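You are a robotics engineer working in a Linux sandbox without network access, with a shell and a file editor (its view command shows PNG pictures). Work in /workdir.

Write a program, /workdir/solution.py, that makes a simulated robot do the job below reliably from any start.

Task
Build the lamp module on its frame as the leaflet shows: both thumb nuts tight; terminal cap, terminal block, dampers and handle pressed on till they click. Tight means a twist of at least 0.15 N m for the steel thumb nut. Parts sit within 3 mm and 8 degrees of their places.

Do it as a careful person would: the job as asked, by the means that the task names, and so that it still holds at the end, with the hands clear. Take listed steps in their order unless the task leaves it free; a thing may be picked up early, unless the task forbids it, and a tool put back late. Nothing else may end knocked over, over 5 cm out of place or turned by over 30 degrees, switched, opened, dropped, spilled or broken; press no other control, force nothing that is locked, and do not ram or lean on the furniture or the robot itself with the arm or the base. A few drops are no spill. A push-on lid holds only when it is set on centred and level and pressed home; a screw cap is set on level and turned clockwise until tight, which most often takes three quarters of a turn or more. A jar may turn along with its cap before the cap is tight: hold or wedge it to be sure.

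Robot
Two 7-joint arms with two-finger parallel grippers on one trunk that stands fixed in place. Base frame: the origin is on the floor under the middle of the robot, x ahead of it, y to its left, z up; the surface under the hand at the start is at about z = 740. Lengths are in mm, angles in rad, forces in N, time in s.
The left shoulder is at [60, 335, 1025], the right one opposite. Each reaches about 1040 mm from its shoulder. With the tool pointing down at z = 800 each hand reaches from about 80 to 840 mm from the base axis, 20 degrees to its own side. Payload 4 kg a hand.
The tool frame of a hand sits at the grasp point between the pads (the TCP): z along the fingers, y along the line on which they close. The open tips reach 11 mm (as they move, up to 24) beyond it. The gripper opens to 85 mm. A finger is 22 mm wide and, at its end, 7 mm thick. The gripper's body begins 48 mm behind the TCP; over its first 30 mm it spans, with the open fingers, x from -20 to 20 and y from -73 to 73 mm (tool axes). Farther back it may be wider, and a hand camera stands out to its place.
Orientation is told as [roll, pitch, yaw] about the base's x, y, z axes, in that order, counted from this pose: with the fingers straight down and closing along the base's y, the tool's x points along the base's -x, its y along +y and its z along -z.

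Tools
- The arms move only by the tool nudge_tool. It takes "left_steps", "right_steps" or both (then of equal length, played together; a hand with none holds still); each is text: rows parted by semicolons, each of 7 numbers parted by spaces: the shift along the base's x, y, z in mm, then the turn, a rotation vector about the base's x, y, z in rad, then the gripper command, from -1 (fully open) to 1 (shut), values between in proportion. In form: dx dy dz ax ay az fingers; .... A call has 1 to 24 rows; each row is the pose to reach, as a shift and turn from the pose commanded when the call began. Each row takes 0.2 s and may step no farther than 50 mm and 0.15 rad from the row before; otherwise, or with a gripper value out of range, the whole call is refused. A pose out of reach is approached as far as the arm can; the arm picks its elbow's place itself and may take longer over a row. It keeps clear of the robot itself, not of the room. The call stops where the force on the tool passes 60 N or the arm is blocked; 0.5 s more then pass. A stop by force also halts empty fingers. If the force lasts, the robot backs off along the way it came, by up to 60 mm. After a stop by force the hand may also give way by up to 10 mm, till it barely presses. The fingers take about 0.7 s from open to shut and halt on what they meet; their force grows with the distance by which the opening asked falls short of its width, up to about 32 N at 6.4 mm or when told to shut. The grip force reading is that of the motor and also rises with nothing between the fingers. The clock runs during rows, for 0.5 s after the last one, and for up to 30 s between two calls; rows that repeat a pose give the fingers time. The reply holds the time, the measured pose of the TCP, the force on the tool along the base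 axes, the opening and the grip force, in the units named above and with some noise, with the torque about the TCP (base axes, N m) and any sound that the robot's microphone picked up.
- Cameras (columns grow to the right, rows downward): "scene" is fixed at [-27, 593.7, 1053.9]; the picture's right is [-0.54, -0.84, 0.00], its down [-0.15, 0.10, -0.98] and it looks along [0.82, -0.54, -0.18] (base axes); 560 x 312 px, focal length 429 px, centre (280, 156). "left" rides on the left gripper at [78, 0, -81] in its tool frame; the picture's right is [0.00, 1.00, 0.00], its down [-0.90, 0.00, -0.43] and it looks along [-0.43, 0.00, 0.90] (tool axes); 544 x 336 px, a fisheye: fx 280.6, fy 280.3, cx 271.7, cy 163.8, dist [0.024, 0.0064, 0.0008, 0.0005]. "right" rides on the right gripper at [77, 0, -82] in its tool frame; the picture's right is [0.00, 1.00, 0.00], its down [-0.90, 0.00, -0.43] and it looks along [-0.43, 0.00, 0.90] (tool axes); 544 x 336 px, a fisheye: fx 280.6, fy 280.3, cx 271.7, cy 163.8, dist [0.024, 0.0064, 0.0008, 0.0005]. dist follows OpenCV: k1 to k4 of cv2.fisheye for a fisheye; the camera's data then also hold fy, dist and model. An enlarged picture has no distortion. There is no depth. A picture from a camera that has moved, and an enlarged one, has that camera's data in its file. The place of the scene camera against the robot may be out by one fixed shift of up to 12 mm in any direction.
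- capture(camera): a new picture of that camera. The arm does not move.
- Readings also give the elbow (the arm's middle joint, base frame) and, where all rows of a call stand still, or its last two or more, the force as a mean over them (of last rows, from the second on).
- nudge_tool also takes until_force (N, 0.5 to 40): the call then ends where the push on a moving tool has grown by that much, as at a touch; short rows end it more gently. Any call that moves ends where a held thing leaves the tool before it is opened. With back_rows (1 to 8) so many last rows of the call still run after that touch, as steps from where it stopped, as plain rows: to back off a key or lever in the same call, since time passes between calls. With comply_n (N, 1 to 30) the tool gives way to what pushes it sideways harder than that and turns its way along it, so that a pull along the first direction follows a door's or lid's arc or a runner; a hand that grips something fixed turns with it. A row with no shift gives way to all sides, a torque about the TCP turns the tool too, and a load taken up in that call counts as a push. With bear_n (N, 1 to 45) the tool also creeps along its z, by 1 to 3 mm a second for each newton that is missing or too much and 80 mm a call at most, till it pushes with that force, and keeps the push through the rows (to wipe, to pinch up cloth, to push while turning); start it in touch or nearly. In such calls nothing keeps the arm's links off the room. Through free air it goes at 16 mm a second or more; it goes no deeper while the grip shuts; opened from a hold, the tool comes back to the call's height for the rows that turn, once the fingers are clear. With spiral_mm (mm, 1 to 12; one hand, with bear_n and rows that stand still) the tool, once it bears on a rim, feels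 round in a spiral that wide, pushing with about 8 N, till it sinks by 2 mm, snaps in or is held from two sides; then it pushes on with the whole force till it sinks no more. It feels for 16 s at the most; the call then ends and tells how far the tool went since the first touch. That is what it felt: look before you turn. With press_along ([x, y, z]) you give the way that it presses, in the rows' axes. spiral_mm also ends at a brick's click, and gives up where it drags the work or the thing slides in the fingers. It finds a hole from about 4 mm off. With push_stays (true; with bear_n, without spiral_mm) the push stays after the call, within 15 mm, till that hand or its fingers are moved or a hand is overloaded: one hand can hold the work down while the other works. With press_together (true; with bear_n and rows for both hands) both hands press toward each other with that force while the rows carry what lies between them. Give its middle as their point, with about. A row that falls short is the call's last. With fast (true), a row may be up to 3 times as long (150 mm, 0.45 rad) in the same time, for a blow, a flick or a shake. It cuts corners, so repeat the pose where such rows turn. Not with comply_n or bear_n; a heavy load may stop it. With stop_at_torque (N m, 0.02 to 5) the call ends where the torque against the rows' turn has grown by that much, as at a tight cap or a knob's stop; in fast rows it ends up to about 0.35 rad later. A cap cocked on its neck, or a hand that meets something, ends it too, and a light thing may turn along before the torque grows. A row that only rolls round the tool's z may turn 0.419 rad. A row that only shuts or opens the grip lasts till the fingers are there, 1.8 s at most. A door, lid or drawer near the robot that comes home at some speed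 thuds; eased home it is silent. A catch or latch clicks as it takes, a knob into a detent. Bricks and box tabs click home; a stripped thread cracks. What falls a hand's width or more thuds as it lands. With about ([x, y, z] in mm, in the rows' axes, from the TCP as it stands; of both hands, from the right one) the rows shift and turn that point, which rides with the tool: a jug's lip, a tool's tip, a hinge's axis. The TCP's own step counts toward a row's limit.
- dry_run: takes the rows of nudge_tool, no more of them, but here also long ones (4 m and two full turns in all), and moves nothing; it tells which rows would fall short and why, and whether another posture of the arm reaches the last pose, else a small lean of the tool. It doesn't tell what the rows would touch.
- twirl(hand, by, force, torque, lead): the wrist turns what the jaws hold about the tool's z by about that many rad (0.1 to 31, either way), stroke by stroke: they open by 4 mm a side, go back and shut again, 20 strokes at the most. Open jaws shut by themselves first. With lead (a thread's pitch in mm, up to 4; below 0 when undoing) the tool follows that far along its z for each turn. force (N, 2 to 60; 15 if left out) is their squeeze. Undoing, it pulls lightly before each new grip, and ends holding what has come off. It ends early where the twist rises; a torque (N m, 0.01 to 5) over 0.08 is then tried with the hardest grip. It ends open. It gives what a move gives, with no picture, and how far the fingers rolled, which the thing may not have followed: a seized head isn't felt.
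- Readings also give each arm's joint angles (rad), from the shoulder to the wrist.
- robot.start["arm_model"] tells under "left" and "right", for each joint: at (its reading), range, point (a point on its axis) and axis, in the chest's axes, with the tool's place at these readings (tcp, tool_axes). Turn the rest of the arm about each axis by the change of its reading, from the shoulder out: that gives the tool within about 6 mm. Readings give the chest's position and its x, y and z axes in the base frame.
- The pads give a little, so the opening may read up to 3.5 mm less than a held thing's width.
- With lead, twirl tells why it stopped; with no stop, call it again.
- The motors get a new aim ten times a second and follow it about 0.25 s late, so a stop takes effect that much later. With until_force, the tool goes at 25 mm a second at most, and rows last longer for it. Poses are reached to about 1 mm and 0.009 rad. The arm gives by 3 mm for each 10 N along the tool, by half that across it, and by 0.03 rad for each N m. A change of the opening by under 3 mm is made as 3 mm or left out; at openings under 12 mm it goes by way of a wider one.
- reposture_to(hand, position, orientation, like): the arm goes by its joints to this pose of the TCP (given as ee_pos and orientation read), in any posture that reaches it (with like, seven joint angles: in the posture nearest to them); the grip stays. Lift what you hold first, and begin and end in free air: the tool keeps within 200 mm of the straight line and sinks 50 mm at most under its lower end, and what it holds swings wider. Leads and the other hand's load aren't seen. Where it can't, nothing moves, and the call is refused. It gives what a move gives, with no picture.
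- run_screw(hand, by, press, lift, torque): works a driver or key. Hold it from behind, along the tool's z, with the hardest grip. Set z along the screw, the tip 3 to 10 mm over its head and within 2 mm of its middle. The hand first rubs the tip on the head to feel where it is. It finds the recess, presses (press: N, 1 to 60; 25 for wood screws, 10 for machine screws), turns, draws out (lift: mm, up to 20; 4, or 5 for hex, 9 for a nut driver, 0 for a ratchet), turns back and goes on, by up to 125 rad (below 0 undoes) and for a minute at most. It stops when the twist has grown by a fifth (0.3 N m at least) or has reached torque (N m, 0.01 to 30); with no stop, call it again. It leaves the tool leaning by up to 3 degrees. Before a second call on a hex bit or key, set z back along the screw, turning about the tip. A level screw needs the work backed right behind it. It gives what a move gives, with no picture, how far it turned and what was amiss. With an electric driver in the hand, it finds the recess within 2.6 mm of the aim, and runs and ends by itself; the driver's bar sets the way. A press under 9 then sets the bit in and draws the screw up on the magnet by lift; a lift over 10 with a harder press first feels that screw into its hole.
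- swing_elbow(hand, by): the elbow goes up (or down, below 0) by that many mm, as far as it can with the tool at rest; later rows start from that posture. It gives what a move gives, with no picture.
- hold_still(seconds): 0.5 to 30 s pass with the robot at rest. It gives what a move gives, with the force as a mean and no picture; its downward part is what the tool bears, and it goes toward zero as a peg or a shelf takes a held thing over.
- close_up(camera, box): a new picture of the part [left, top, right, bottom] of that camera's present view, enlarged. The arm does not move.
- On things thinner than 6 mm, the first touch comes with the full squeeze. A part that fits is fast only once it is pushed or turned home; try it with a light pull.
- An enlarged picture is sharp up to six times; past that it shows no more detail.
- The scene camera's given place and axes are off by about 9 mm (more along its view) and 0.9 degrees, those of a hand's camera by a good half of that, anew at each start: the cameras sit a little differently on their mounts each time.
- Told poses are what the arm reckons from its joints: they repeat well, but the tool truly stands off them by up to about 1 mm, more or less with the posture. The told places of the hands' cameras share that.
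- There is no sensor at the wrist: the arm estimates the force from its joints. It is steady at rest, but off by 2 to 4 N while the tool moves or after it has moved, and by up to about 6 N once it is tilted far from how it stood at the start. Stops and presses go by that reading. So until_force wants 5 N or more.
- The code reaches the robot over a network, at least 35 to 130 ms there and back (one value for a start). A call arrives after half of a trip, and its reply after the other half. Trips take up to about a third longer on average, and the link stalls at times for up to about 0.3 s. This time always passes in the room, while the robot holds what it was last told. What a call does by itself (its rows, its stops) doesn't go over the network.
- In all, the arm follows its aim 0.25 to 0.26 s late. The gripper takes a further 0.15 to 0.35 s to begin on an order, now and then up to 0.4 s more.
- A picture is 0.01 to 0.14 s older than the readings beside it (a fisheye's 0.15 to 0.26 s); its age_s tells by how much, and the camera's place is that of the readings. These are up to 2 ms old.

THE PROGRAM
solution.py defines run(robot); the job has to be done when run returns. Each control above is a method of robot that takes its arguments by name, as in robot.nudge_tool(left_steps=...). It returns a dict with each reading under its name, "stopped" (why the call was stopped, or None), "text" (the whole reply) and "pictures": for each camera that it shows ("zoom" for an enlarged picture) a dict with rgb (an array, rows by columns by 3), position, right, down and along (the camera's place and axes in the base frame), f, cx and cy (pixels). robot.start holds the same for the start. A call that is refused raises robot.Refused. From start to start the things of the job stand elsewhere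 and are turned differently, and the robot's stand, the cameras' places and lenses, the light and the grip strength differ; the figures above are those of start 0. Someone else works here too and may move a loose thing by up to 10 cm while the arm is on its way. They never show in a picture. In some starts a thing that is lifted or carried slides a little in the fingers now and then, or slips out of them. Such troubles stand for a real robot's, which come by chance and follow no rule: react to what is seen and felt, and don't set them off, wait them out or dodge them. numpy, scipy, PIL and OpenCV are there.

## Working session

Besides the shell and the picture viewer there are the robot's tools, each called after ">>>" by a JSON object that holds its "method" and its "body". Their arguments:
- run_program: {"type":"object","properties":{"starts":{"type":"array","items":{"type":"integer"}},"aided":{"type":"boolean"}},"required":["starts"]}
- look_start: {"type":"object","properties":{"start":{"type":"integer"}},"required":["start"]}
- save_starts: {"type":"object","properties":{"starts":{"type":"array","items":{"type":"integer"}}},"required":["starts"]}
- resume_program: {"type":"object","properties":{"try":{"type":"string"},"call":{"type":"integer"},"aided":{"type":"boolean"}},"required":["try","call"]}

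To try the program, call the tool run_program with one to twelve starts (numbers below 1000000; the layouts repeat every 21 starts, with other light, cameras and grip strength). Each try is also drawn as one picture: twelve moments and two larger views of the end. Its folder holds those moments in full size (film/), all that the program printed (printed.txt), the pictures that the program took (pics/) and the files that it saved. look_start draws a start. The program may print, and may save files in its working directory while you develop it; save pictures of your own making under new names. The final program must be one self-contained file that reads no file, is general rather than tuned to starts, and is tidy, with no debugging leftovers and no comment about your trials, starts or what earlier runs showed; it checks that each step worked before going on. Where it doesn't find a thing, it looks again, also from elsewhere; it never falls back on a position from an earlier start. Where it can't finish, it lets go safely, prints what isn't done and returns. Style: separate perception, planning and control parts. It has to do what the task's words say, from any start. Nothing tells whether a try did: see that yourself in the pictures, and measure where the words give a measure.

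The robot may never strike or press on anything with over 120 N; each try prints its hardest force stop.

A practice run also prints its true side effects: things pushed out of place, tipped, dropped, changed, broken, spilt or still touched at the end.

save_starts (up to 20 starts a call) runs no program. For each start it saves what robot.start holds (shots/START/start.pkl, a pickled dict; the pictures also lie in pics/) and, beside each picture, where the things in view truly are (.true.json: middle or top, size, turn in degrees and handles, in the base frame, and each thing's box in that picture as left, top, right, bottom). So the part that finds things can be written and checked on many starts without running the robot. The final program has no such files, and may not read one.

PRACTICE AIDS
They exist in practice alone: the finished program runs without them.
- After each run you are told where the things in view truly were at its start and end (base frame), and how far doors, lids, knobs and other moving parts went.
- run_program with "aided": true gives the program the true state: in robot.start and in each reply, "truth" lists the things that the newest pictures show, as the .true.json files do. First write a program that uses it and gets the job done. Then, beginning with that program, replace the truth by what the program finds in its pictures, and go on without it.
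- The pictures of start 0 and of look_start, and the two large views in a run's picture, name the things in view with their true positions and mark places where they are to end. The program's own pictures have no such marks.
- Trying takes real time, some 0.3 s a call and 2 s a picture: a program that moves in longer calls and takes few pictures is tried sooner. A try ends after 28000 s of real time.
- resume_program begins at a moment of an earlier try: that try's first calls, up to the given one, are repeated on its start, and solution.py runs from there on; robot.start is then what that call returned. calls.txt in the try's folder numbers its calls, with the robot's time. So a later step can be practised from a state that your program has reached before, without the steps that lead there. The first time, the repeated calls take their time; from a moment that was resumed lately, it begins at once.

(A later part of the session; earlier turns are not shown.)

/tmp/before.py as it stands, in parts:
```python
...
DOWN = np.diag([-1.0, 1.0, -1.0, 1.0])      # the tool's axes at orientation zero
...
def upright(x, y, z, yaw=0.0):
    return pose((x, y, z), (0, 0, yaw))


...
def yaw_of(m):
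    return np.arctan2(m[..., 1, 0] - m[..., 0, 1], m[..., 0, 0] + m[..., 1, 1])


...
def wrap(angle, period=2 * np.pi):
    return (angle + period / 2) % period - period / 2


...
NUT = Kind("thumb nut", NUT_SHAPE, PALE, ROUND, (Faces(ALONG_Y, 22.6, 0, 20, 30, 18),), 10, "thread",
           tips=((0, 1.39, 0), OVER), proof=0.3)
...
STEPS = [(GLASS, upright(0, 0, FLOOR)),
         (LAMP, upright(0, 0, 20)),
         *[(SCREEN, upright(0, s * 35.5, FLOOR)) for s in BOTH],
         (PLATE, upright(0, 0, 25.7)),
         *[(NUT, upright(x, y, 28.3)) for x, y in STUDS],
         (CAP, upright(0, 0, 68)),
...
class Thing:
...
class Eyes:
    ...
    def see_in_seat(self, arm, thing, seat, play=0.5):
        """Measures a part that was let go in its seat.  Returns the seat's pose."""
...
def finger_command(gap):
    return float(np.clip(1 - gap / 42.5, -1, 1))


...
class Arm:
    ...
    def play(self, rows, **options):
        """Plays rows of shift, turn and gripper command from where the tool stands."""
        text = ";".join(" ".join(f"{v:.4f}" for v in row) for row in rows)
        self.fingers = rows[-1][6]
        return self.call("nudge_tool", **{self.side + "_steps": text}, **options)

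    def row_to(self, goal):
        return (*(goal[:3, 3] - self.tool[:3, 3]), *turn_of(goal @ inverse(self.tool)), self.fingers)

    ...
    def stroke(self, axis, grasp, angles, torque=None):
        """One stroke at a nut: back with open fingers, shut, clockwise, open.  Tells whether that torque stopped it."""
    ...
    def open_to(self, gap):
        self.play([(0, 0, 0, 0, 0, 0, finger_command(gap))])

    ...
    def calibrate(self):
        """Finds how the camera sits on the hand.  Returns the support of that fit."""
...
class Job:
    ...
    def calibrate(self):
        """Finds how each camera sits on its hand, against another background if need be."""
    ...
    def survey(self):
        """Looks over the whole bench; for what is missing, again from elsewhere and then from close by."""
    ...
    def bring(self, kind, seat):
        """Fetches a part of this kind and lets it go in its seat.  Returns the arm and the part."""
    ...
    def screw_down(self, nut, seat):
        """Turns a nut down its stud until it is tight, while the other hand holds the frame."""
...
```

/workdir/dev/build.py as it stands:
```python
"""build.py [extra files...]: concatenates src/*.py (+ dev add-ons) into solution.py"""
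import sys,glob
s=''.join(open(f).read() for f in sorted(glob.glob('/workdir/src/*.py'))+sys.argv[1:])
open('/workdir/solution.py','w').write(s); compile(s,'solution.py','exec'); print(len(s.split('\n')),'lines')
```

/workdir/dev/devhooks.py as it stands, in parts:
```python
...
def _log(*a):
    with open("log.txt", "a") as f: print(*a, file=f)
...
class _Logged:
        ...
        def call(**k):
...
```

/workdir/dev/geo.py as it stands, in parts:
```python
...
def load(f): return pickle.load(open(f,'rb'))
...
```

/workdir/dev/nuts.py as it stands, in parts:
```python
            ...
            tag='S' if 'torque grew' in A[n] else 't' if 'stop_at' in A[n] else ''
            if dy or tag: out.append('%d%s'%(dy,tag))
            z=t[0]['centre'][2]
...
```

>>> {"method": "resume_program", "body": {"try": "028_start90", "call": 424, "aided": true}}

```text
start 90: the program ran to its end; ended at 1253 s after 240 calls; force stops 0; side effects: none; picture: runs/029_start90/film.png
truly, at the start (base frame, mm): lamp frame middle [707.0, 63.0, 759.0], turned -63.0 degrees; front glass middle [550.0, 134.0, 745.0], turned -107.0 degrees; vent screen middle [753.0, -89.0, 762.0], turned 0.0 degrees; vent screen middle [753.0, -124.0, 762.0], turned 0.0 degrees; reflector lamp middle [683.0, 212.0, 768.0], turned -81.0 degrees; clamp plate middle [708.0, 368.0, 747.0], turned -57.0 degrees; air duct middle [753.0, -162.0, 764.0], turned 0.0 degrees; hour counter card middle [753.0, -199.0, 762.0], turned 0.0 degrees; steel thumb nut middle [696.0, 275.0, 755.0], turned -76.0 degrees; blue damper middle [647.0, -127.0, 748.0], turned -70.0 degrees; steel thumb nut middle [542.0, 246.0, 755.0], turned -115.0 degrees; blue damper middle [671.0, -73.0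, 748.0], turned -68.0 degrees; terminal cap middle [792.0, 198.0, 748.0], turned -80.0 degrees; terminal block middle [573.0, -33.0, 752.0], turned -98.0 degrees; lamp handle middle [560.0, -201.0, 759.0], turned -105.0 degrees; slotted parts holder middle [753.0, -144.0, 748.0], turned -90.0 degrees
truly, at the end (base frame, mm): lamp frame middle [675.0, 58.0, 759.0], turned -80.0 degrees; front glass middle [675.0, 61.0, 751.0], turned -80.0 degrees; vent screen middle [710.0, 67.0, 760.0], turned -80.0 degrees; vent screen middle [640.0, 55.0, 760.0], turned -80.0 degrees; reflector lamp middle [675.0, 61.0, 788.0], turned -80.0 degrees; clamp plate middle [674.0, 62.0, 774.0], turned -80.0 degrees; air duct middle [753.0, -162.0, 764.0], turned 0.0 degrees; hour counter card middle [753.0, -199.0, 762.0], turned 0.0 degrees; steel thumb nut middle [682.0, 24.0, 784.0], turned -19.0 degrees; blue damper middle [647.0, -127.0, 748.0], turned -70.0 degrees; steel thumb nut middle [668.0, 98.0, 783.0], turned 47.0 degrees; blue damper middle [671.0, -73.0, 748.0], turned -68.0 degrees; terminal cap middle [792.0, 198.0, 748.0], turned -80.0 degrees; terminal block middle [573.0, -33.0, 752.0], turned -98.0 degrees; lamp handle middle [560.0, -201.0, 759.0], turned -105.0 degrees; slotted parts holder middle [753.0, -144.0, 748.0], turned -90.0 degrees
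```

```bash
cd /workdir && grep "TWIST\|IN_SEAT\|TROUBLE" runs/029_start90/log.txt | sed 's/\.0\b//g'; python3 dev/build.py
```

```text
  IN_SEAT #63 thumb nut (0.00 0.09 0.22 | -0.004 -0.002 -0.000)
TWIST left open (49, -80) -0.07/49 -0.02/49 -0.06/49 -0.14/49 -0.09/49 -0.07/49 -0.03/49 -0.11/49 -0.06/49 -0.06/49 -0.08/49 -0.08/49 -0.15/49 -0.10/49 0.00/49 (49, -79) gap 27.5 grip 0.1
TWIST left shut (49, -79) 0.13/49 0.08/49 0.04/49 -0.08/49 -0.12/49 -0.19/49 -0.20/49 0.09/49 0.13/49 0.33/49 0.35/49 0.25/48 0.28/48 0.15/48 0.17/48 (48, -79) gap 22.8 grip 36.3
TWIST left shut (48, -79) 0.10/48 0.14/48 0.00/48 -0.01/48 -0.12/48 -0.20/48 -0.17/48 -0.07/48 0.16/48 0.31/48 0.36/48 0.32/48 0.35/48 0.20/48 0.20/48 (48, -80) gap 22.8 grip 35.4
TWIST left shut (48, -80) 0.08/48 0.17/48 0.10/48 0.05/48 -0.02/48 0.01/48 -0.13/48 -0.10/48 0.08/48 0.29/48 0.35/47 0.23/47 0.23/47 0.21/47 0.17/47 (47, -80) gap 22.8 grip 35.9
  IN_SEAT #140 thumb nut (-0.03 0.03 0.03 | -0.006 -0.000 0.000)
  IN_SEAT #156 thumb nut (0.03 -0.05 0.50 | 0.001 -0.001 0.000)
TWIST right open (-2, -80) 0.09/-2 0.01/-2 0.00/-2 -0.03/-2 -0.02/-2 0.13/-2 0.12/-2 0.08/-2 -0.07/-2 -0.10/-2 -0.09/-2 0.02/-2 0.01/-2 0.06/-2 0.17/-2 (-2, -80) gap 28.1 grip 0
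TWIST right shut (-2, -80) 0.19/-3 0.19/-3 0.32/-4 0.22/-4 0.09/-4 0.12/-4 -0.03/-4 -0.06/-4 0.07/-4 -0.04/-4 0.17/-4 0.30/-4 0.38/-6 0.35/-7 0.25/-10 (-10, -80) gap 21.6 grip 35.7
TWIST right shut (-10, -80) 0.47/-11 0.18/-12 0.30/-13 0.34/-13 0.28/-14 0.24/-14 0.13/-14 0.16/-14 0.01/-14 0.03/-14 0.03/-14 -0.02/-14 0.01/-14 -0.02/-14 0.19/-14 (-14, -80) gap 21.2 grip 35.8
TWIST right shut (-14, -80) 0.39/-15 0.24/-17 0.24/-18 0.29/-18 0.26/-19 0.12/-19 0.13/-20 0.07/-20 0.08/-20 0.12/-20 0.18/-20 0.09/-20 0.10/-20 -0.06/-20 -0.11/-20 (-20, -80) gap 21.6 grip 35.9
  IN_SEAT #233 thumb nut (-0.04 -0.09 0.35 | 0.004 0.001 -0.000)
2184 lines
```

```bash
cd /workdir && awk '/^MOUNT.*nut/{p=1} /^MOUNT.*cap/{p=0} p' runs/028_start94/log.txt | grep "IN_SEAT\|^MOUNT" | awk '{printf "%s:%s ", $2, $7} END{print ""}'; grep "^MOUNT.*cap" runs/028_start94/log.txt; python3 - <<'E'
import glob,re
for f in sorted(glob.glob('/workdir/runs/02[478]*/all.txt')):
    out=[]
    for l in open(f):
        if 'stop_at_torque' in l:
            m=re.search(r'stopped in row (\d+)',l); out.append(l.split()[2]+(m.group(1) if m else '.'))
    L=open(f.replace('all','log')).read()
    hs=[re.findall(r'IN_SEAT #\d+ thumb nut \(\S+ \S+ (\S+)',part)[-2:] for part in L.split('SCREW_DOWN')[1:] for part in [part.split('MOUNT')[0]]]
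    print(f.split('/')[-2][-2:],' '.join(out),hs)
E
python3 dev/build.py dev/devhooks.py dev/x8.py
```

```text
#370:0.00 #397:5.17 #407:5.09 #422:3.90 #435:1.92 #443:1.04 #463:0.15 #467:0.00 #497:5.00 #508:5.04 #523:3.82 #536:1.87 #543:1.06 #568:0.36 
MOUNT #572 t=1106 terminal cap (0.00 0.00 68.00 | 0.000 0.000 0.000)
71 l. l. l. l. l. l10 l8 l9 r2 r3 r3 [['1.07', '-0.14'], ['0.78', '0.61']]
72 l. l6 l3 l. l. l3 l3 l2 l2 l3 l3 r3 r3 r2 [['1.90', '0.99'], ['0.24', '0.03'], ['1.30', '1.14']]
73 l6 l. l. l11 l2 l2 r3 r2 r2 [['1.00', '0.05'], ['1.05', '1.06']]
74  []
75 l. l. l. l. l14 l2 l2 r3 r3 r3 [['0.92', '0.10'], ['1.16', '0.99']]
76 l. l. l. l. l12 l2 l2 r8 r3 r3 [['1.00', '0.01'], ['0.96', '0.62']]
77 l. l20 l. l17 l2 l2 r. r3 r3 r5 [['1.20', '0.36'], ['1.19', '0.95']]
78 l9 l. l. l. l8 l6 l7 r3 r3 r3 [['1.13', '-0.01'], ['1.01', '0.68']]
79 l. l. l. l12 l3 l5 r8 r11 r3 [['1.01', '-0.10'], ['1.14', '0.72']]
80 l. l8 l. l. l. l7 l9 l3 r9 r2 r2 [['1.11', '0.25'], ['1.21', '0.99']]
81 l. l. l. l. l. l. l5 l2 l2 r2 r2 r2 [['1.24', '-0.08'], ['0.87', '0.65']]
82 l. l. l. l. l9 l3 l11 r. r3 r3 r3 [['0.96', '-0.08'], ['1.28', '0.82']]
74 l. l. l. l. l18 l3 l2 r20 r2 r2 [['1.09', '0.27'], ['0.88', '0.85']]
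83 l20 l. l. l. l. l4 l6 l7 r2 r5 r4 [['1.14', '-0.26'], ['0.87', '0.72']]
84 l3 l. l3 l3 l19 r8 r3 r3 [['0.87', '0.19'], ['1.24', '0.71']]
85 l. l. l. l18 l5 l5 r2 r2 r2 [['0.85', '-0.03'], ['1.05', '0.90']]
86 l. l. l. l. l18 l5 l5 r2 r2 r3 [['1.17', '0.03'], ['1.00', '0.58']]
87 l. l. l. l. l12 l8 l2 r2 r2 r3 [['0.82', '0.22'], ['1.08', '0.82']]
88 l. l. l. l3 l15 l5 r3 r3 r7 [['1.10', '-0.14'], ['1.16', '0.75']]
89 l. l. l. l. l. l8 l2 l11 r8 r2 r2 [['1.14', '0.05'], ['0.97', '0.85']]
90 l. l. l. l. l. l10 l8 l8 r2 r2 r3 [['0.93', '-0.16'], ['0.94', '0.65']]
91 l. l. l. l. l7 l3 l2 r8 r3 r2 [['1.07', '-0.01'], ['0.85', '0.49']]
92 l. l. l. l. l5 l7 l7 r3 r2 r2 [['0.93', '-0.12'], ['0.94', '0.67']]
93 l. l. l. l. l9 l8 l7 r. r3 r10 r3 [['1.10', '0.05'], ['1.14', '0.68']]
94 l. l17 l11 l16 r5 r. r3 r7 r3 [['1.04', '0.15'], ['1.06', '0.36']]
96 l3 l. l. l. l15 l2 l3 r3 r2 r2 [['0.85', '-0.10'], ['1.29', '0.95']]
2344 lines
```

```bash
cd /workdir && python3 dev/build.py >/dev/null; sed -e "s/            if dy or tag: out.append('%d%s'%(dy,tag))/            pz=globals().get('z'); pl=[(p['centre'][2],p['tilt']) for p in T[n] if 'plate' in p['name']]\n            if t[0]['centre'][2]!=pz: out.append('%d@%d-%d%s'%(t[0]['centre'][2]-780,tot-dy,tot,'(%d,t%d)'%(pl[0][0]-770,pl[0][1]) if pl else ''))/" dev/nuts.py > /tmp/nz.py; python3 /tmp/nz.py 018_start2[2357] 018_start3[0345] | cut -c10-200; python3 - <<'E'
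import pickle
h=open('/workdir/runs/029_start90/truths.pkl','rb')
while True:
    try: n,t=pickle.load(h)
    except EOFError: break
    if n==150: print([x for x in t if 'nut' in x['name'] or 'plate' in x['name']])
E
```

```text
22 total 2343.0 z 783.0 9@0-0(4,t0) 8@0-81(4,t0) 7@402-483(4,t0) 6@881-961(4,t0) 5@1283-1363(4,t0) 4@1756-1836(4,t0) 3@2237-2317(5,t2)
22 total 2160.0 z 784.0 9@0-0(5,t2) 8@0-0(5,t2) 7@399-474(5,t2) 6@795-876(5,t2) 5@1263-1343(4,t2) 4@1733-1813(4,t1)
23 total 2352.0 z 783.0 9@0-0(4,t0) 8@0-80(4,t0) 7@401-481(4,t0) 6@879-959(4,t0) 5@1355-1435(4,t0) 4@1753-1833(4,t0) 3@2229-2301(5,t2)
23 total 2161.0 z 784.0 9@0-0(5,t2) 8@0-0(5,t2) 7@418-462(5,t2) 6@867-912(5,t2) 5@1315-1361(4,t2) 4@1766-1811(4,t1)
25 total 2329.0 z 783.0 9@0-0(4,t0) 8@0-76(4,t0) 7@392-473(4,t0) 6@866-947(4,t0) 5@1350-1425(4,t0) 4@1740-1821(4,t0) 3@2218-2281(5,t3)
25 total 2159.0 z 784.0 9@0-0(5,t2) 8@0-0(5,t2) 7@400-480(5,t2) 6@869-950(5,t2) 5@1259-1339(4,t2) 4@1713-1792(4,t1)
27 total 2357.0 z 783.0 9@0-0(4,t0) 8@0-86(4,t0) 7@401-482(4,t0) 6@878-958(4,t0) 5@1346-1426(4,t0) 4@1742-1823(4,t0) 3@2290-2291(5,t3)
27 total 2152.0 z 784.0 9@0-0(5,t2) 8@0-0(5,t2) 7@397-478(5,t2) 6@872-952(5,t2) 5@1330-1410(4,t1) 4@1781-1860(4,t1)
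30 total 2343.0 z 783.0 9@0-0(4,t0) 8@0-85(4,t0) 7@412-490(4,t0) 6@893-974(4,t0) 5@1291-1371(4,t0) 4@1764-1839(4,t0) 3@2243-2324(5,t2)
30 total 2162.0 z 784.0 9@0-0(5,t2) 8@0-0(5,t2) 7@394-467(5,t2) 6@863-943(5,t2) 5@1311-1391(4,t1) 4@1761-1840(4,t1)
33 total 2339.0 z 783.0 9@0-0(4,t0) 8@0-81(4,t0) 7@396-470(4,t0) 6@866-946(4,t0) 5@1342-1415(4,t0) 4@1730-1811(4,t0) 3@2206-2285(5,t3)
33 total 2160.0 z 784.0 9@0-0(5,t2) 8@0-0(5,t2) 7@402-482(5,t2) 6@796-876(5,t2) 5@1325-1405(4,t1) 4@1706-1786(4,t1)
34 total 2338.0 z 783.0 9@0-0(4,t0) 8@0-80(4,t0) 7@401-481(4,t0) 6@873-953(4,t0) 5@1351-1431(4,t0) 4@1752-1833(4,t0) 3@2223-2304(5,t2)
34 total 2161.0 z 784.0 9@0-0(5,t2) 8@0-0(5,t2) 7@411-457(5,t2) 6@873-924(5,t2) 5@1287-1332(4,t2) 4@1782-1827(4,t1)
35 total 2328.0 z 783.0 9@0-0(4,t0) 8@0-80(4,t0) 7@394-474(4,t0) 6@878-951(4,t0) 5@1348-1429(4,t0) 4@1743-1822(4,t0) 3@2212-2294(5,t2)
35 total 2160.0 z 784.0 9@0-0(5,t2) 8@0-0(5,t2) 7@408-488(5,t2) 6@806-878(5,t2) 5@1264-1337(4,t2) 4@1724-1803(4,t1)
[{'name': 'clamp plate', 'centre': [674.0, 62.0, 774.0], 'size': [92.0, 58.0, 14.0], 'yaw': -80.0, 'tilt': 0, 'foot_top_z': [766.0, 781.0]}, {'name': 'steel thumb nut', 'centre': [682.0, 24.0, 784.0], 'size': [23.0, 23.0, 30.0], 'yaw': -2.0, 'tilt': 0, 'foot_top_z': [769.0, 799.0]}, {'name': 'steel thumb nut', 'centre': [668.0, 99.0, 783.0], 'size': [23.0, 23.0, 30.0], 'yaw': 47.0, 'tilt': 0, 'foot_top_z': [768.0, 799.0]}]
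```

```bash
cd /workdir && cat > dev/x9.py <<'E'
# dev: twist against true angle, nuts undone and done up in other orders
PITCH = 1e3
ANGLE = [2355.0, 2142.0]; LAST = [None, None]; OP = [None]
OPS = [(0, 1950, 8), (1, 2500, 5), (0, 2500, 7), (1, 2050, 7), (0, 2500, 4), (0, 2170, 4), (1, 2260, 5), (0, 2260, 4), (1, 2500, 3), (0, 2500, 3)]
def _tighten(self, axis, grasp, angles):
    k, target, most = OP[0]
    def track(r):
        t = [t for t in r.get("truth", []) if "nut" in t["name"] and abs(t["centre"][1] - axis[1, 3]) < 15]
        p = [t["tilt"] for t in r.get("truth", []) if "plate" in t["name"]]
        if t:
            if LAST[k] is not None: ANGLE[k] += (LAST[k] - t[0]["yaw"] + 180) % 360 - 180
            LAST[k] = t[0]["yaw"]
        return p
    tool = lambda a: axis @ upright(0, 0, 0, a) @ grasp.part_tool
    opened = finger_command(grasp.release_gap)
    way = 1 if target > ANGLE[k] else -1
    first, last = angles[::way]
    _log("OP", k, self.side, ANGLE[k], "->", target)
    for _ in range(most):
        now = wrap(yaw_of(self.tool @ DOWN) - yaw_of(tool(0) @ DOWN))
        track(self.play([(*self.row_to(tool(a))[:6], opened) for a in np.linspace(now, first, 13)[1:]]))
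        track(self.play([(0, 0, 0, 0, 0, 0, 1)])); out = ["%d:" % ANGLE[k]]
        steps = np.linspace(first, last, int(round(abs(last - first) / 0.1)) + 1)
        for a, b in zip(steps, steps[1:]):
            r = self.play([(*(tool(b) - tool(a))[:3, 3], 0, 0, b - a, 1)]); p = track(r)
            out.append("%.2f/%d" % (r[self.side + "_ft_torque"][2], ANGLE[k]))
            if way * (ANGLE[k] - target) >= 0: break
        _log("TWIST", *out, "plate", p)
        self.open_to(grasp.release_gap)
        if way * (ANGLE[k] - target) >= 0: break
    return True
Arm.tighten = _tighten
def _run(robot):
    job = Job(robot); job.calibrate(); job.bench.built, job.steps = STEPS[:5], []
    job.survey()
    nuts = [Thing(NUT, job.bench.frame.place @ seat) for _, seat in STEPS[5:7]]
    job.bench.loose = list(nuts)
    for OP[0] in OPS: job.screw_down(nuts[OP[0][0]], STEPS[5 + OP[0][0]][1])
E
python3 dev/build.py dev/devhooks.py dev/x9.py && python3 -c "import solution"
```

```text
2356 lines
```

>>> {"method": "resume_program", "body": {"try": "028_start90", "call": 424, "aided": true}}

```text
start 90: the program ran to its end; ended at 2233 s after 983 calls; force stops 0; side effects: none; picture: runs/030_start90/film.png
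truly, at the start (base frame, mm): lamp frame middle [707.0, 63.0, 759.0], turned -63.0 degrees; front glass middle [550.0, 134.0, 745.0], turned -107.0 degrees; vent screen middle [753.0, -89.0, 762.0], turned 0.0 degrees; vent screen middle [753.0, -124.0, 762.0], turned 0.0 degrees; reflector lamp middle [683.0, 212.0, 768.0], turned -81.0 degrees; clamp plate middle [708.0, 368.0, 747.0], turned -57.0 degrees; air duct middle [753.0, -162.0, 764.0], turned 0.0 degrees; hour counter card middle [753.0, -199.0, 762.0], turned 0.0 degrees; steel thumb nut middle [696.0, 275.0, 755.0], turned -76.0 degrees; blue damper middle [647.0, -127.0, 748.0], turned -70.0 degrees; steel thumb nut middle [542.0, 246.0, 755.0], turned -115.0 degrees; blue damper middle [671.0, -73.0, 748.0], turned -68.0 degrees; terminal cap middle [792.0, 198.0, 748.0], turned -80.0 degrees; terminal block middle [573.0, -33.0, 752.0], turned -98.0 degrees; lamp handle middle [560.0, -201.0, 759.0], turned -105.0 degrees; slotted parts holder middle [753.0, -144.0, 748.0], turned -90.0 degrees
truly, at the end (base frame, mm): lamp frame middle [681.0, 66.0, 759.0], turned -72.0 degrees; front glass middle [680.0, 70.0, 751.0], turned -72.0 degrees; vent screen middle [714.0, 80.0, 760.0], turned -72.0 degrees; vent screen middle [646.0, 59.0, 760.0], turned -72.0 degrees; reflector lamp middle [680.0, 69.0, 788.0], turned -72.0 degrees; clamp plate middle [679.0, 70.0, 774.0], turned -72.0 degrees; air duct middle [753.0, -162.0, 764.0], turned 0.0 degrees; hour counter card middle [753.0, -199.0, 762.0], turned 0.0 degrees; steel thumb nut middle [692.0, 34.0, 784.0], turned -49.0 degrees; blue damper middle [647.0, -127.0, 748.0], turned -70.0 degrees; steel thumb nut middle [668.0, 106.0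, 784.0], turned 92.0 degrees; blue damper middle [671.0, -73.0, 748.0], turned -68.0 degrees; terminal cap middle [792.0, 198.0, 748.0], turned -80.0 degrees; terminal block middle [573.0, -33.0, 752.0], turned -98.0 degrees; lamp handle middle [560.0, -201.0, 759.0], turned -105.0 degrees; slotted parts holder middle [753.0, -144.0, 748.0], turned -90.0 degrees
```

```bash
cd /workdir && python3 dev/build.py >/dev/null; python3 - <<'E'
import numpy as np
for l in open('/workdir/runs/030_start90/log.txt'):
    if l.startswith('OP'): print('\n'+l.strip(),end=' :: ')
    if l.startswith('TWIST'):
        w=l.split('plate')[0].split()[1:]; a=[int(w[0][:-1])]+[int(x.split('/')[1]) for x in w[1:]]; T=np.array([float(x.split('/')[0]) for x in w[1:]])
        d=np.abs(np.diff(a)); m=d>=4
        print('%d>%d(T%s pk%.2f p%s)'%(a[0],a[-1],'%.2f'%T[m].mean() if m.any() else '-',T[np.abs(T).argmax()],l.split('plate')[1].strip()[1:-1]),end=' ')
E
```

```text
OP 0 left 2355.0 -> 1950 :: 2355>2351(T- pk-0.49 p0) 2351>2348(T- pk-0.53 p0) 2348>2345(T- pk-0.46 p0) 2345>2342(T- pk-0.51 p0) 2342>2340(T- pk-0.44 p0) 2340>2338(T- pk-0.55 p0) 2338>2335(T- pk-0.43 p0) 2335>2333(T- pk-0.43 p0) 
OP 1 right 2142.0 -> 2500 :: 2142>2178(T0.25 pk0.39 p0) 2178>2188(T0.17 pk0.34 p0) 2188>2193(T- pk0.42 p0) 2193>2195(T- pk0.39 p0) 2195>2196(T- pk0.41 p0) 
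OP 0 left 2333.0 -> 2500 :: 2333>2333(T- pk0.39 p0) 2333>2334(T- pk0.40 p0) 2334>2334(T- pk0.42 p0) 2334>2335(T- pk0.39 p0) 2335>2335(T- pk0.42 p0) 2335>2336(T- pk0.40 p0) 2336>2336(T- pk0.39 p0) 
OP 1 right 2196.0 -> 2050 :: 2195>2117(T-0.21 pk-0.34 p0) 2116>2069(T-0.21 pk-0.29 p0) 2068>2047(T-0.13 pk-0.17 p0) 
OP 0 left 2336.0 -> 2500 :: 2335>2336(T- pk0.30 p0) 2336>2337(T- pk0.43 p0) 2337>2338(T- pk0.34 p0) 2338>2339(T- pk0.37 p0) 
OP 0 left 2339.0 -> 2170 :: 2339>2334(T- pk-0.38 p0) 2334>2331(T- pk-0.44 p0) 2331>2328(T- pk-0.37 p0) 2327>2324(T- pk-0.36 p0) 
OP 1 right 2047.0 -> 2260 :: 2039>2052(T0.12 pk0.15 p0) 2052>2097(T0.20 pk0.27 p0) 2097>2140(T0.38 pk0.51 p0) 2140>2167(T0.39 pk0.45 p0) 2167>2184(T0.42 pk0.50 p0) 
OP 0 left 2324.0 -> 2260 :: 2324>2321(T- pk-0.49 p0) 2321>2318(T- pk-0.53 p0) 2318>2315(T- pk-0.43 p0) 2315>2311(T- pk-0.49 p0) 
OP 1 right 2184.0 -> 2500 :: 2182>2189(T0.38 pk0.42 p0) 2189>2192(T- pk0.55 p0) 2192>2192(T- pk0.58 p0) 
OP 0 left 2311.0 -> 2500 :: 2311>2311(T- pk0.37 p0) 2311>2312(T- pk0.33 p0) 2312>2312(T- pk0.29 p0) 
```

```bash
cd /workdir
python3 - <<'E'
s=open('/workdir/dev/x9.py').read()
s=s.replace("[2355.0, 2142.0]","[0.0, 0.0]")
s=s[:s.index("OPS = ")]+"OPS = [(0, 2500, 8), (0, 2050, 9), (1, 2500, 11), (1, 2100, 10), (0, 2200, 4), (1, 2500, 7), (0, 2500, 4), (0, 2100, 4), (1, 2100, 4)]\n"+s[s.index("def _tighten"):]
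s=s.replace("""    for _ in range(most):
""","""    track(self.call("hold_still", seconds=0.5))
    for _ in range(50):
        if ANGLE[k] < 1960: self.stroke(axis, grasp, angles); track(self.robot.record[-1])
    for _ in range(most):
""")
s=s[:s.index("    nuts = [Thing")]+'''    nuts = {}
    for OP[0] in OPS:
        k = OP[0][0]
        if k not in nuts:
            arm, nuts[k] = job.bring(*STEPS[5 + k]); job.eyes.see_in_seat(arm, nuts[k], STEPS[5 + k][1])
        job.screw_down(nuts[k], STEPS[5 + k][1])
'''
s=s.replace("STEPS[:5], []","STEPS[:5], STEPS[5:]")
open('/workdir/dev/x10.py','w').write(s)
open('/workdir/dev/tw.py','w').write('''# tw.py run : twist per stroke from x9/x10 logs
import numpy as np,sys,glob
for l in open(glob.glob('/workdir/runs/%s*/log.txt'%sys.argv[1])[0]):
    if l.startswith('OP'): print('\\n'+l.strip(),end=' :: ')
    if l.startswith('TWIST'):
        w=l.split('plate')[0].split()[1:]; a=[int(w[0][:-1])]+[int(x.split('/')[1]) for x in w[1:]]; T=np.array([float(x.split('/')[0]) for x in w[1:]])
        m=np.abs(np.diff(a))>=4
        print('%d>%d(T%s pk%.2f p%s)'%(a[0],a[-1],'%.2f'%T[m].mean() if m.any() else '-',T[np.abs(T).argmax()],l.split('plate')[1].strip()[1:-1]),end=' ')
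''')
E
python3 dev/build.py dev/devhooks.py dev/x10.py && python3 -c "import solution"
```

```text
2362 lines
```

>>> {"method": "resume_program", "body": {"try": "028_start90", "call": 209, "aided": true}}

```text
start 90: the program crashed; ended at 946 s after 401 calls; force stops 0; side effects: relamp nut1 is still touched; picture: runs/031_start90/film.png
truly, at the start (base frame, mm): lamp frame middle [707.0, 63.0, 759.0], turned -63.0 degrees; front glass middle [550.0, 134.0, 745.0], turned -107.0 degrees; vent screen middle [753.0, -89.0, 762.0], turned 0.0 degrees; vent screen middle [753.0, -124.0, 762.0], turned 0.0 degrees; reflector lamp middle [683.0, 212.0, 768.0], turned -81.0 degrees; clamp plate middle [708.0, 368.0, 747.0], turned -57.0 degrees; air duct middle [753.0, -162.0, 764.0], turned 0.0 degrees; hour counter card middle [753.0, -199.0, 762.0], turned 0.0 degrees; steel thumb nut middle [696.0, 275.0, 755.0], turned -76.0 degrees; blue damper middle [647.0, -127.0, 748.0], turned -70.0 degrees; steel thumb nut middle [542.0, 246.0, 755.0], turned -115.0 degrees; blue damper middle [671.0, -73.0, 748.0], turned -68.0 degrees; terminal cap middle [792.0, 198.0, 748.0], turned -80.0 degrees; terminal block middle [573.0, -33.0, 752.0], turned -98.0 degrees; lamp handle middle [560.0, -201.0, 759.0], turned -105.0 degrees; slotted parts holder middle [753.0, -144.0, 748.0], turned -90.0 degrees
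truly, at the end (base frame, mm): lamp frame middle [672.0, 40.0, 834.0], turned -103.0 degrees; vent screen middle [707.0, 45.0, 833.0], turned -103.0 degrees; vent screen middle [637.0, 35.0, 842.0], turned -103.0 degrees; reflector lamp middle [677.0, 14.0, 846.0], turned -103.0 degrees; clamp plate middle [675.0, 27.0, 843.0], turned -102.0 degrees; air duct middle [753.0, -162.0, 764.0], turned 0.0 degrees; hour counter card middle [753.0, -199.0, 762.0], turned 0.0 degrees; steel thumb nut middle [696.0, 275.0, 755.0], turned -76.0 degrees; blue damper middle [647.0, -127.0, 748.0], turned -70.0 degrees; steel thumb nut middle [679.0, 31.0, 881.0], turned 4.0 degrees; blue damper middle [671.0, -73.0, 748.0], turned -68.0 degrees; terminal cap middle [792.0, 198.0, 748.0], turned -80.0 degrees; terminal block middle [573.0, -33.0, 752.0], turned -98.0 degrees; lamp handle middle [560.0, -201.0, 759.0], turned -105.0 degrees; slotted parts holder middle [753.0, -144.0, 748.0], turned -90.0 degrees; lamp module leaflet middle [1016.0, -28.0, 873.0], turned -73.0 degrees
Traceback (most recent call last):
  File "solution.py", line 2316, in run
    try: _run(_Logged(robot))
         ~~~~^^^^^^^^^^^^^^^^
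  File "solution.py", line 2360, in _run
    arm, nuts[k] = job.bring(*STEPS[5 + k]); job.eyes.see_in_seat(arm, nuts[k], STEPS[5 + k][1])
                   ~~~~~~~~~^^^^^^^^^^^^^^^
  File "solution.py", line 2230, in g
    try: r = f(self, *a, **k)
             ~^^^^^^^^^^^^^^^
  File "solution.py", line 2051, in bring
    self.insert(arm, seat, aim)
    ~~~~~~~~~~~^^^^^^^^^^^^^^^^
  File "solution.py", line 2230, in g
    try: r = f(self, *a, **k)
             ~^^^^^^^^^^^^^^^
  File "solution.py", line 2007, in insert
    self.carry(arm, frame.place @ pose((*kind.sidestep, 0)) @ aim)
    ~~~~~~~~~~^^^^^^^^^^^^^^^^^^^^^^^^^^^^^^^^^^^^^^^^^^^^^^^^^^^^
  File "solution.py", line 1984, in carry
    arm.travel(at_least(goal, height), height, step=25)
    ~~~~~~~~~~^^^^^^^^^^^^^^^^^^^^^^^^^^^^^^^^^^^^^^^^^
  File "solution.py", line 1722, in travel
    self.move(at_least(self.tool, height), at_least(goal, height), goal, step=step)
    ~~~~~~~~~^^^^^^^^^^^^^^^^^^^^^^^^^^^^^^^^^^^^^^^^^^^^^^^^^^^^^^^^^^^^^^^^^^^^^^
  File "solution.py", line 1706, in move
    raise Trouble(f"the {self.side} hand fell short")
<run_path>.Trouble: the left hand fell short
```

```bash
cd /workdir && python3 dev/build.py >/dev/null; python3 dev/tw.py 031
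```

```text
OP 0 left 0.0 -> 2500 :: 2001>2081(T-0.04 pk-0.16 p1) 2081>2156(T-0.07 pk-0.14 p2) 2156>2242(T-0.03 pk-0.13 p3) 2242>2323(T0.02 pk0.10 p2) 2323>2369(T0.13 pk0.23 p2) 2369>2380(T- pk0.22 p2) 2380>2390(T- pk0.23 p2) 2390>2402(T- pk0.31 p2) 
OP 0 left 2402.0 -> 2050 :: 2401>2385(T- pk-0.37 p2) 2385>2360(T-0.20 pk-0.35 p2) 2360>2301(T-0.19 pk-0.28 p2) 2300>2219(T-0.10 pk-0.16 p3) 2219>2139(T-0.09 pk-0.17 p2) 2139>2060(T-0.10 pk-0.16 p0) 2065>2047(T-0.06 pk-0.08 p0) 
```

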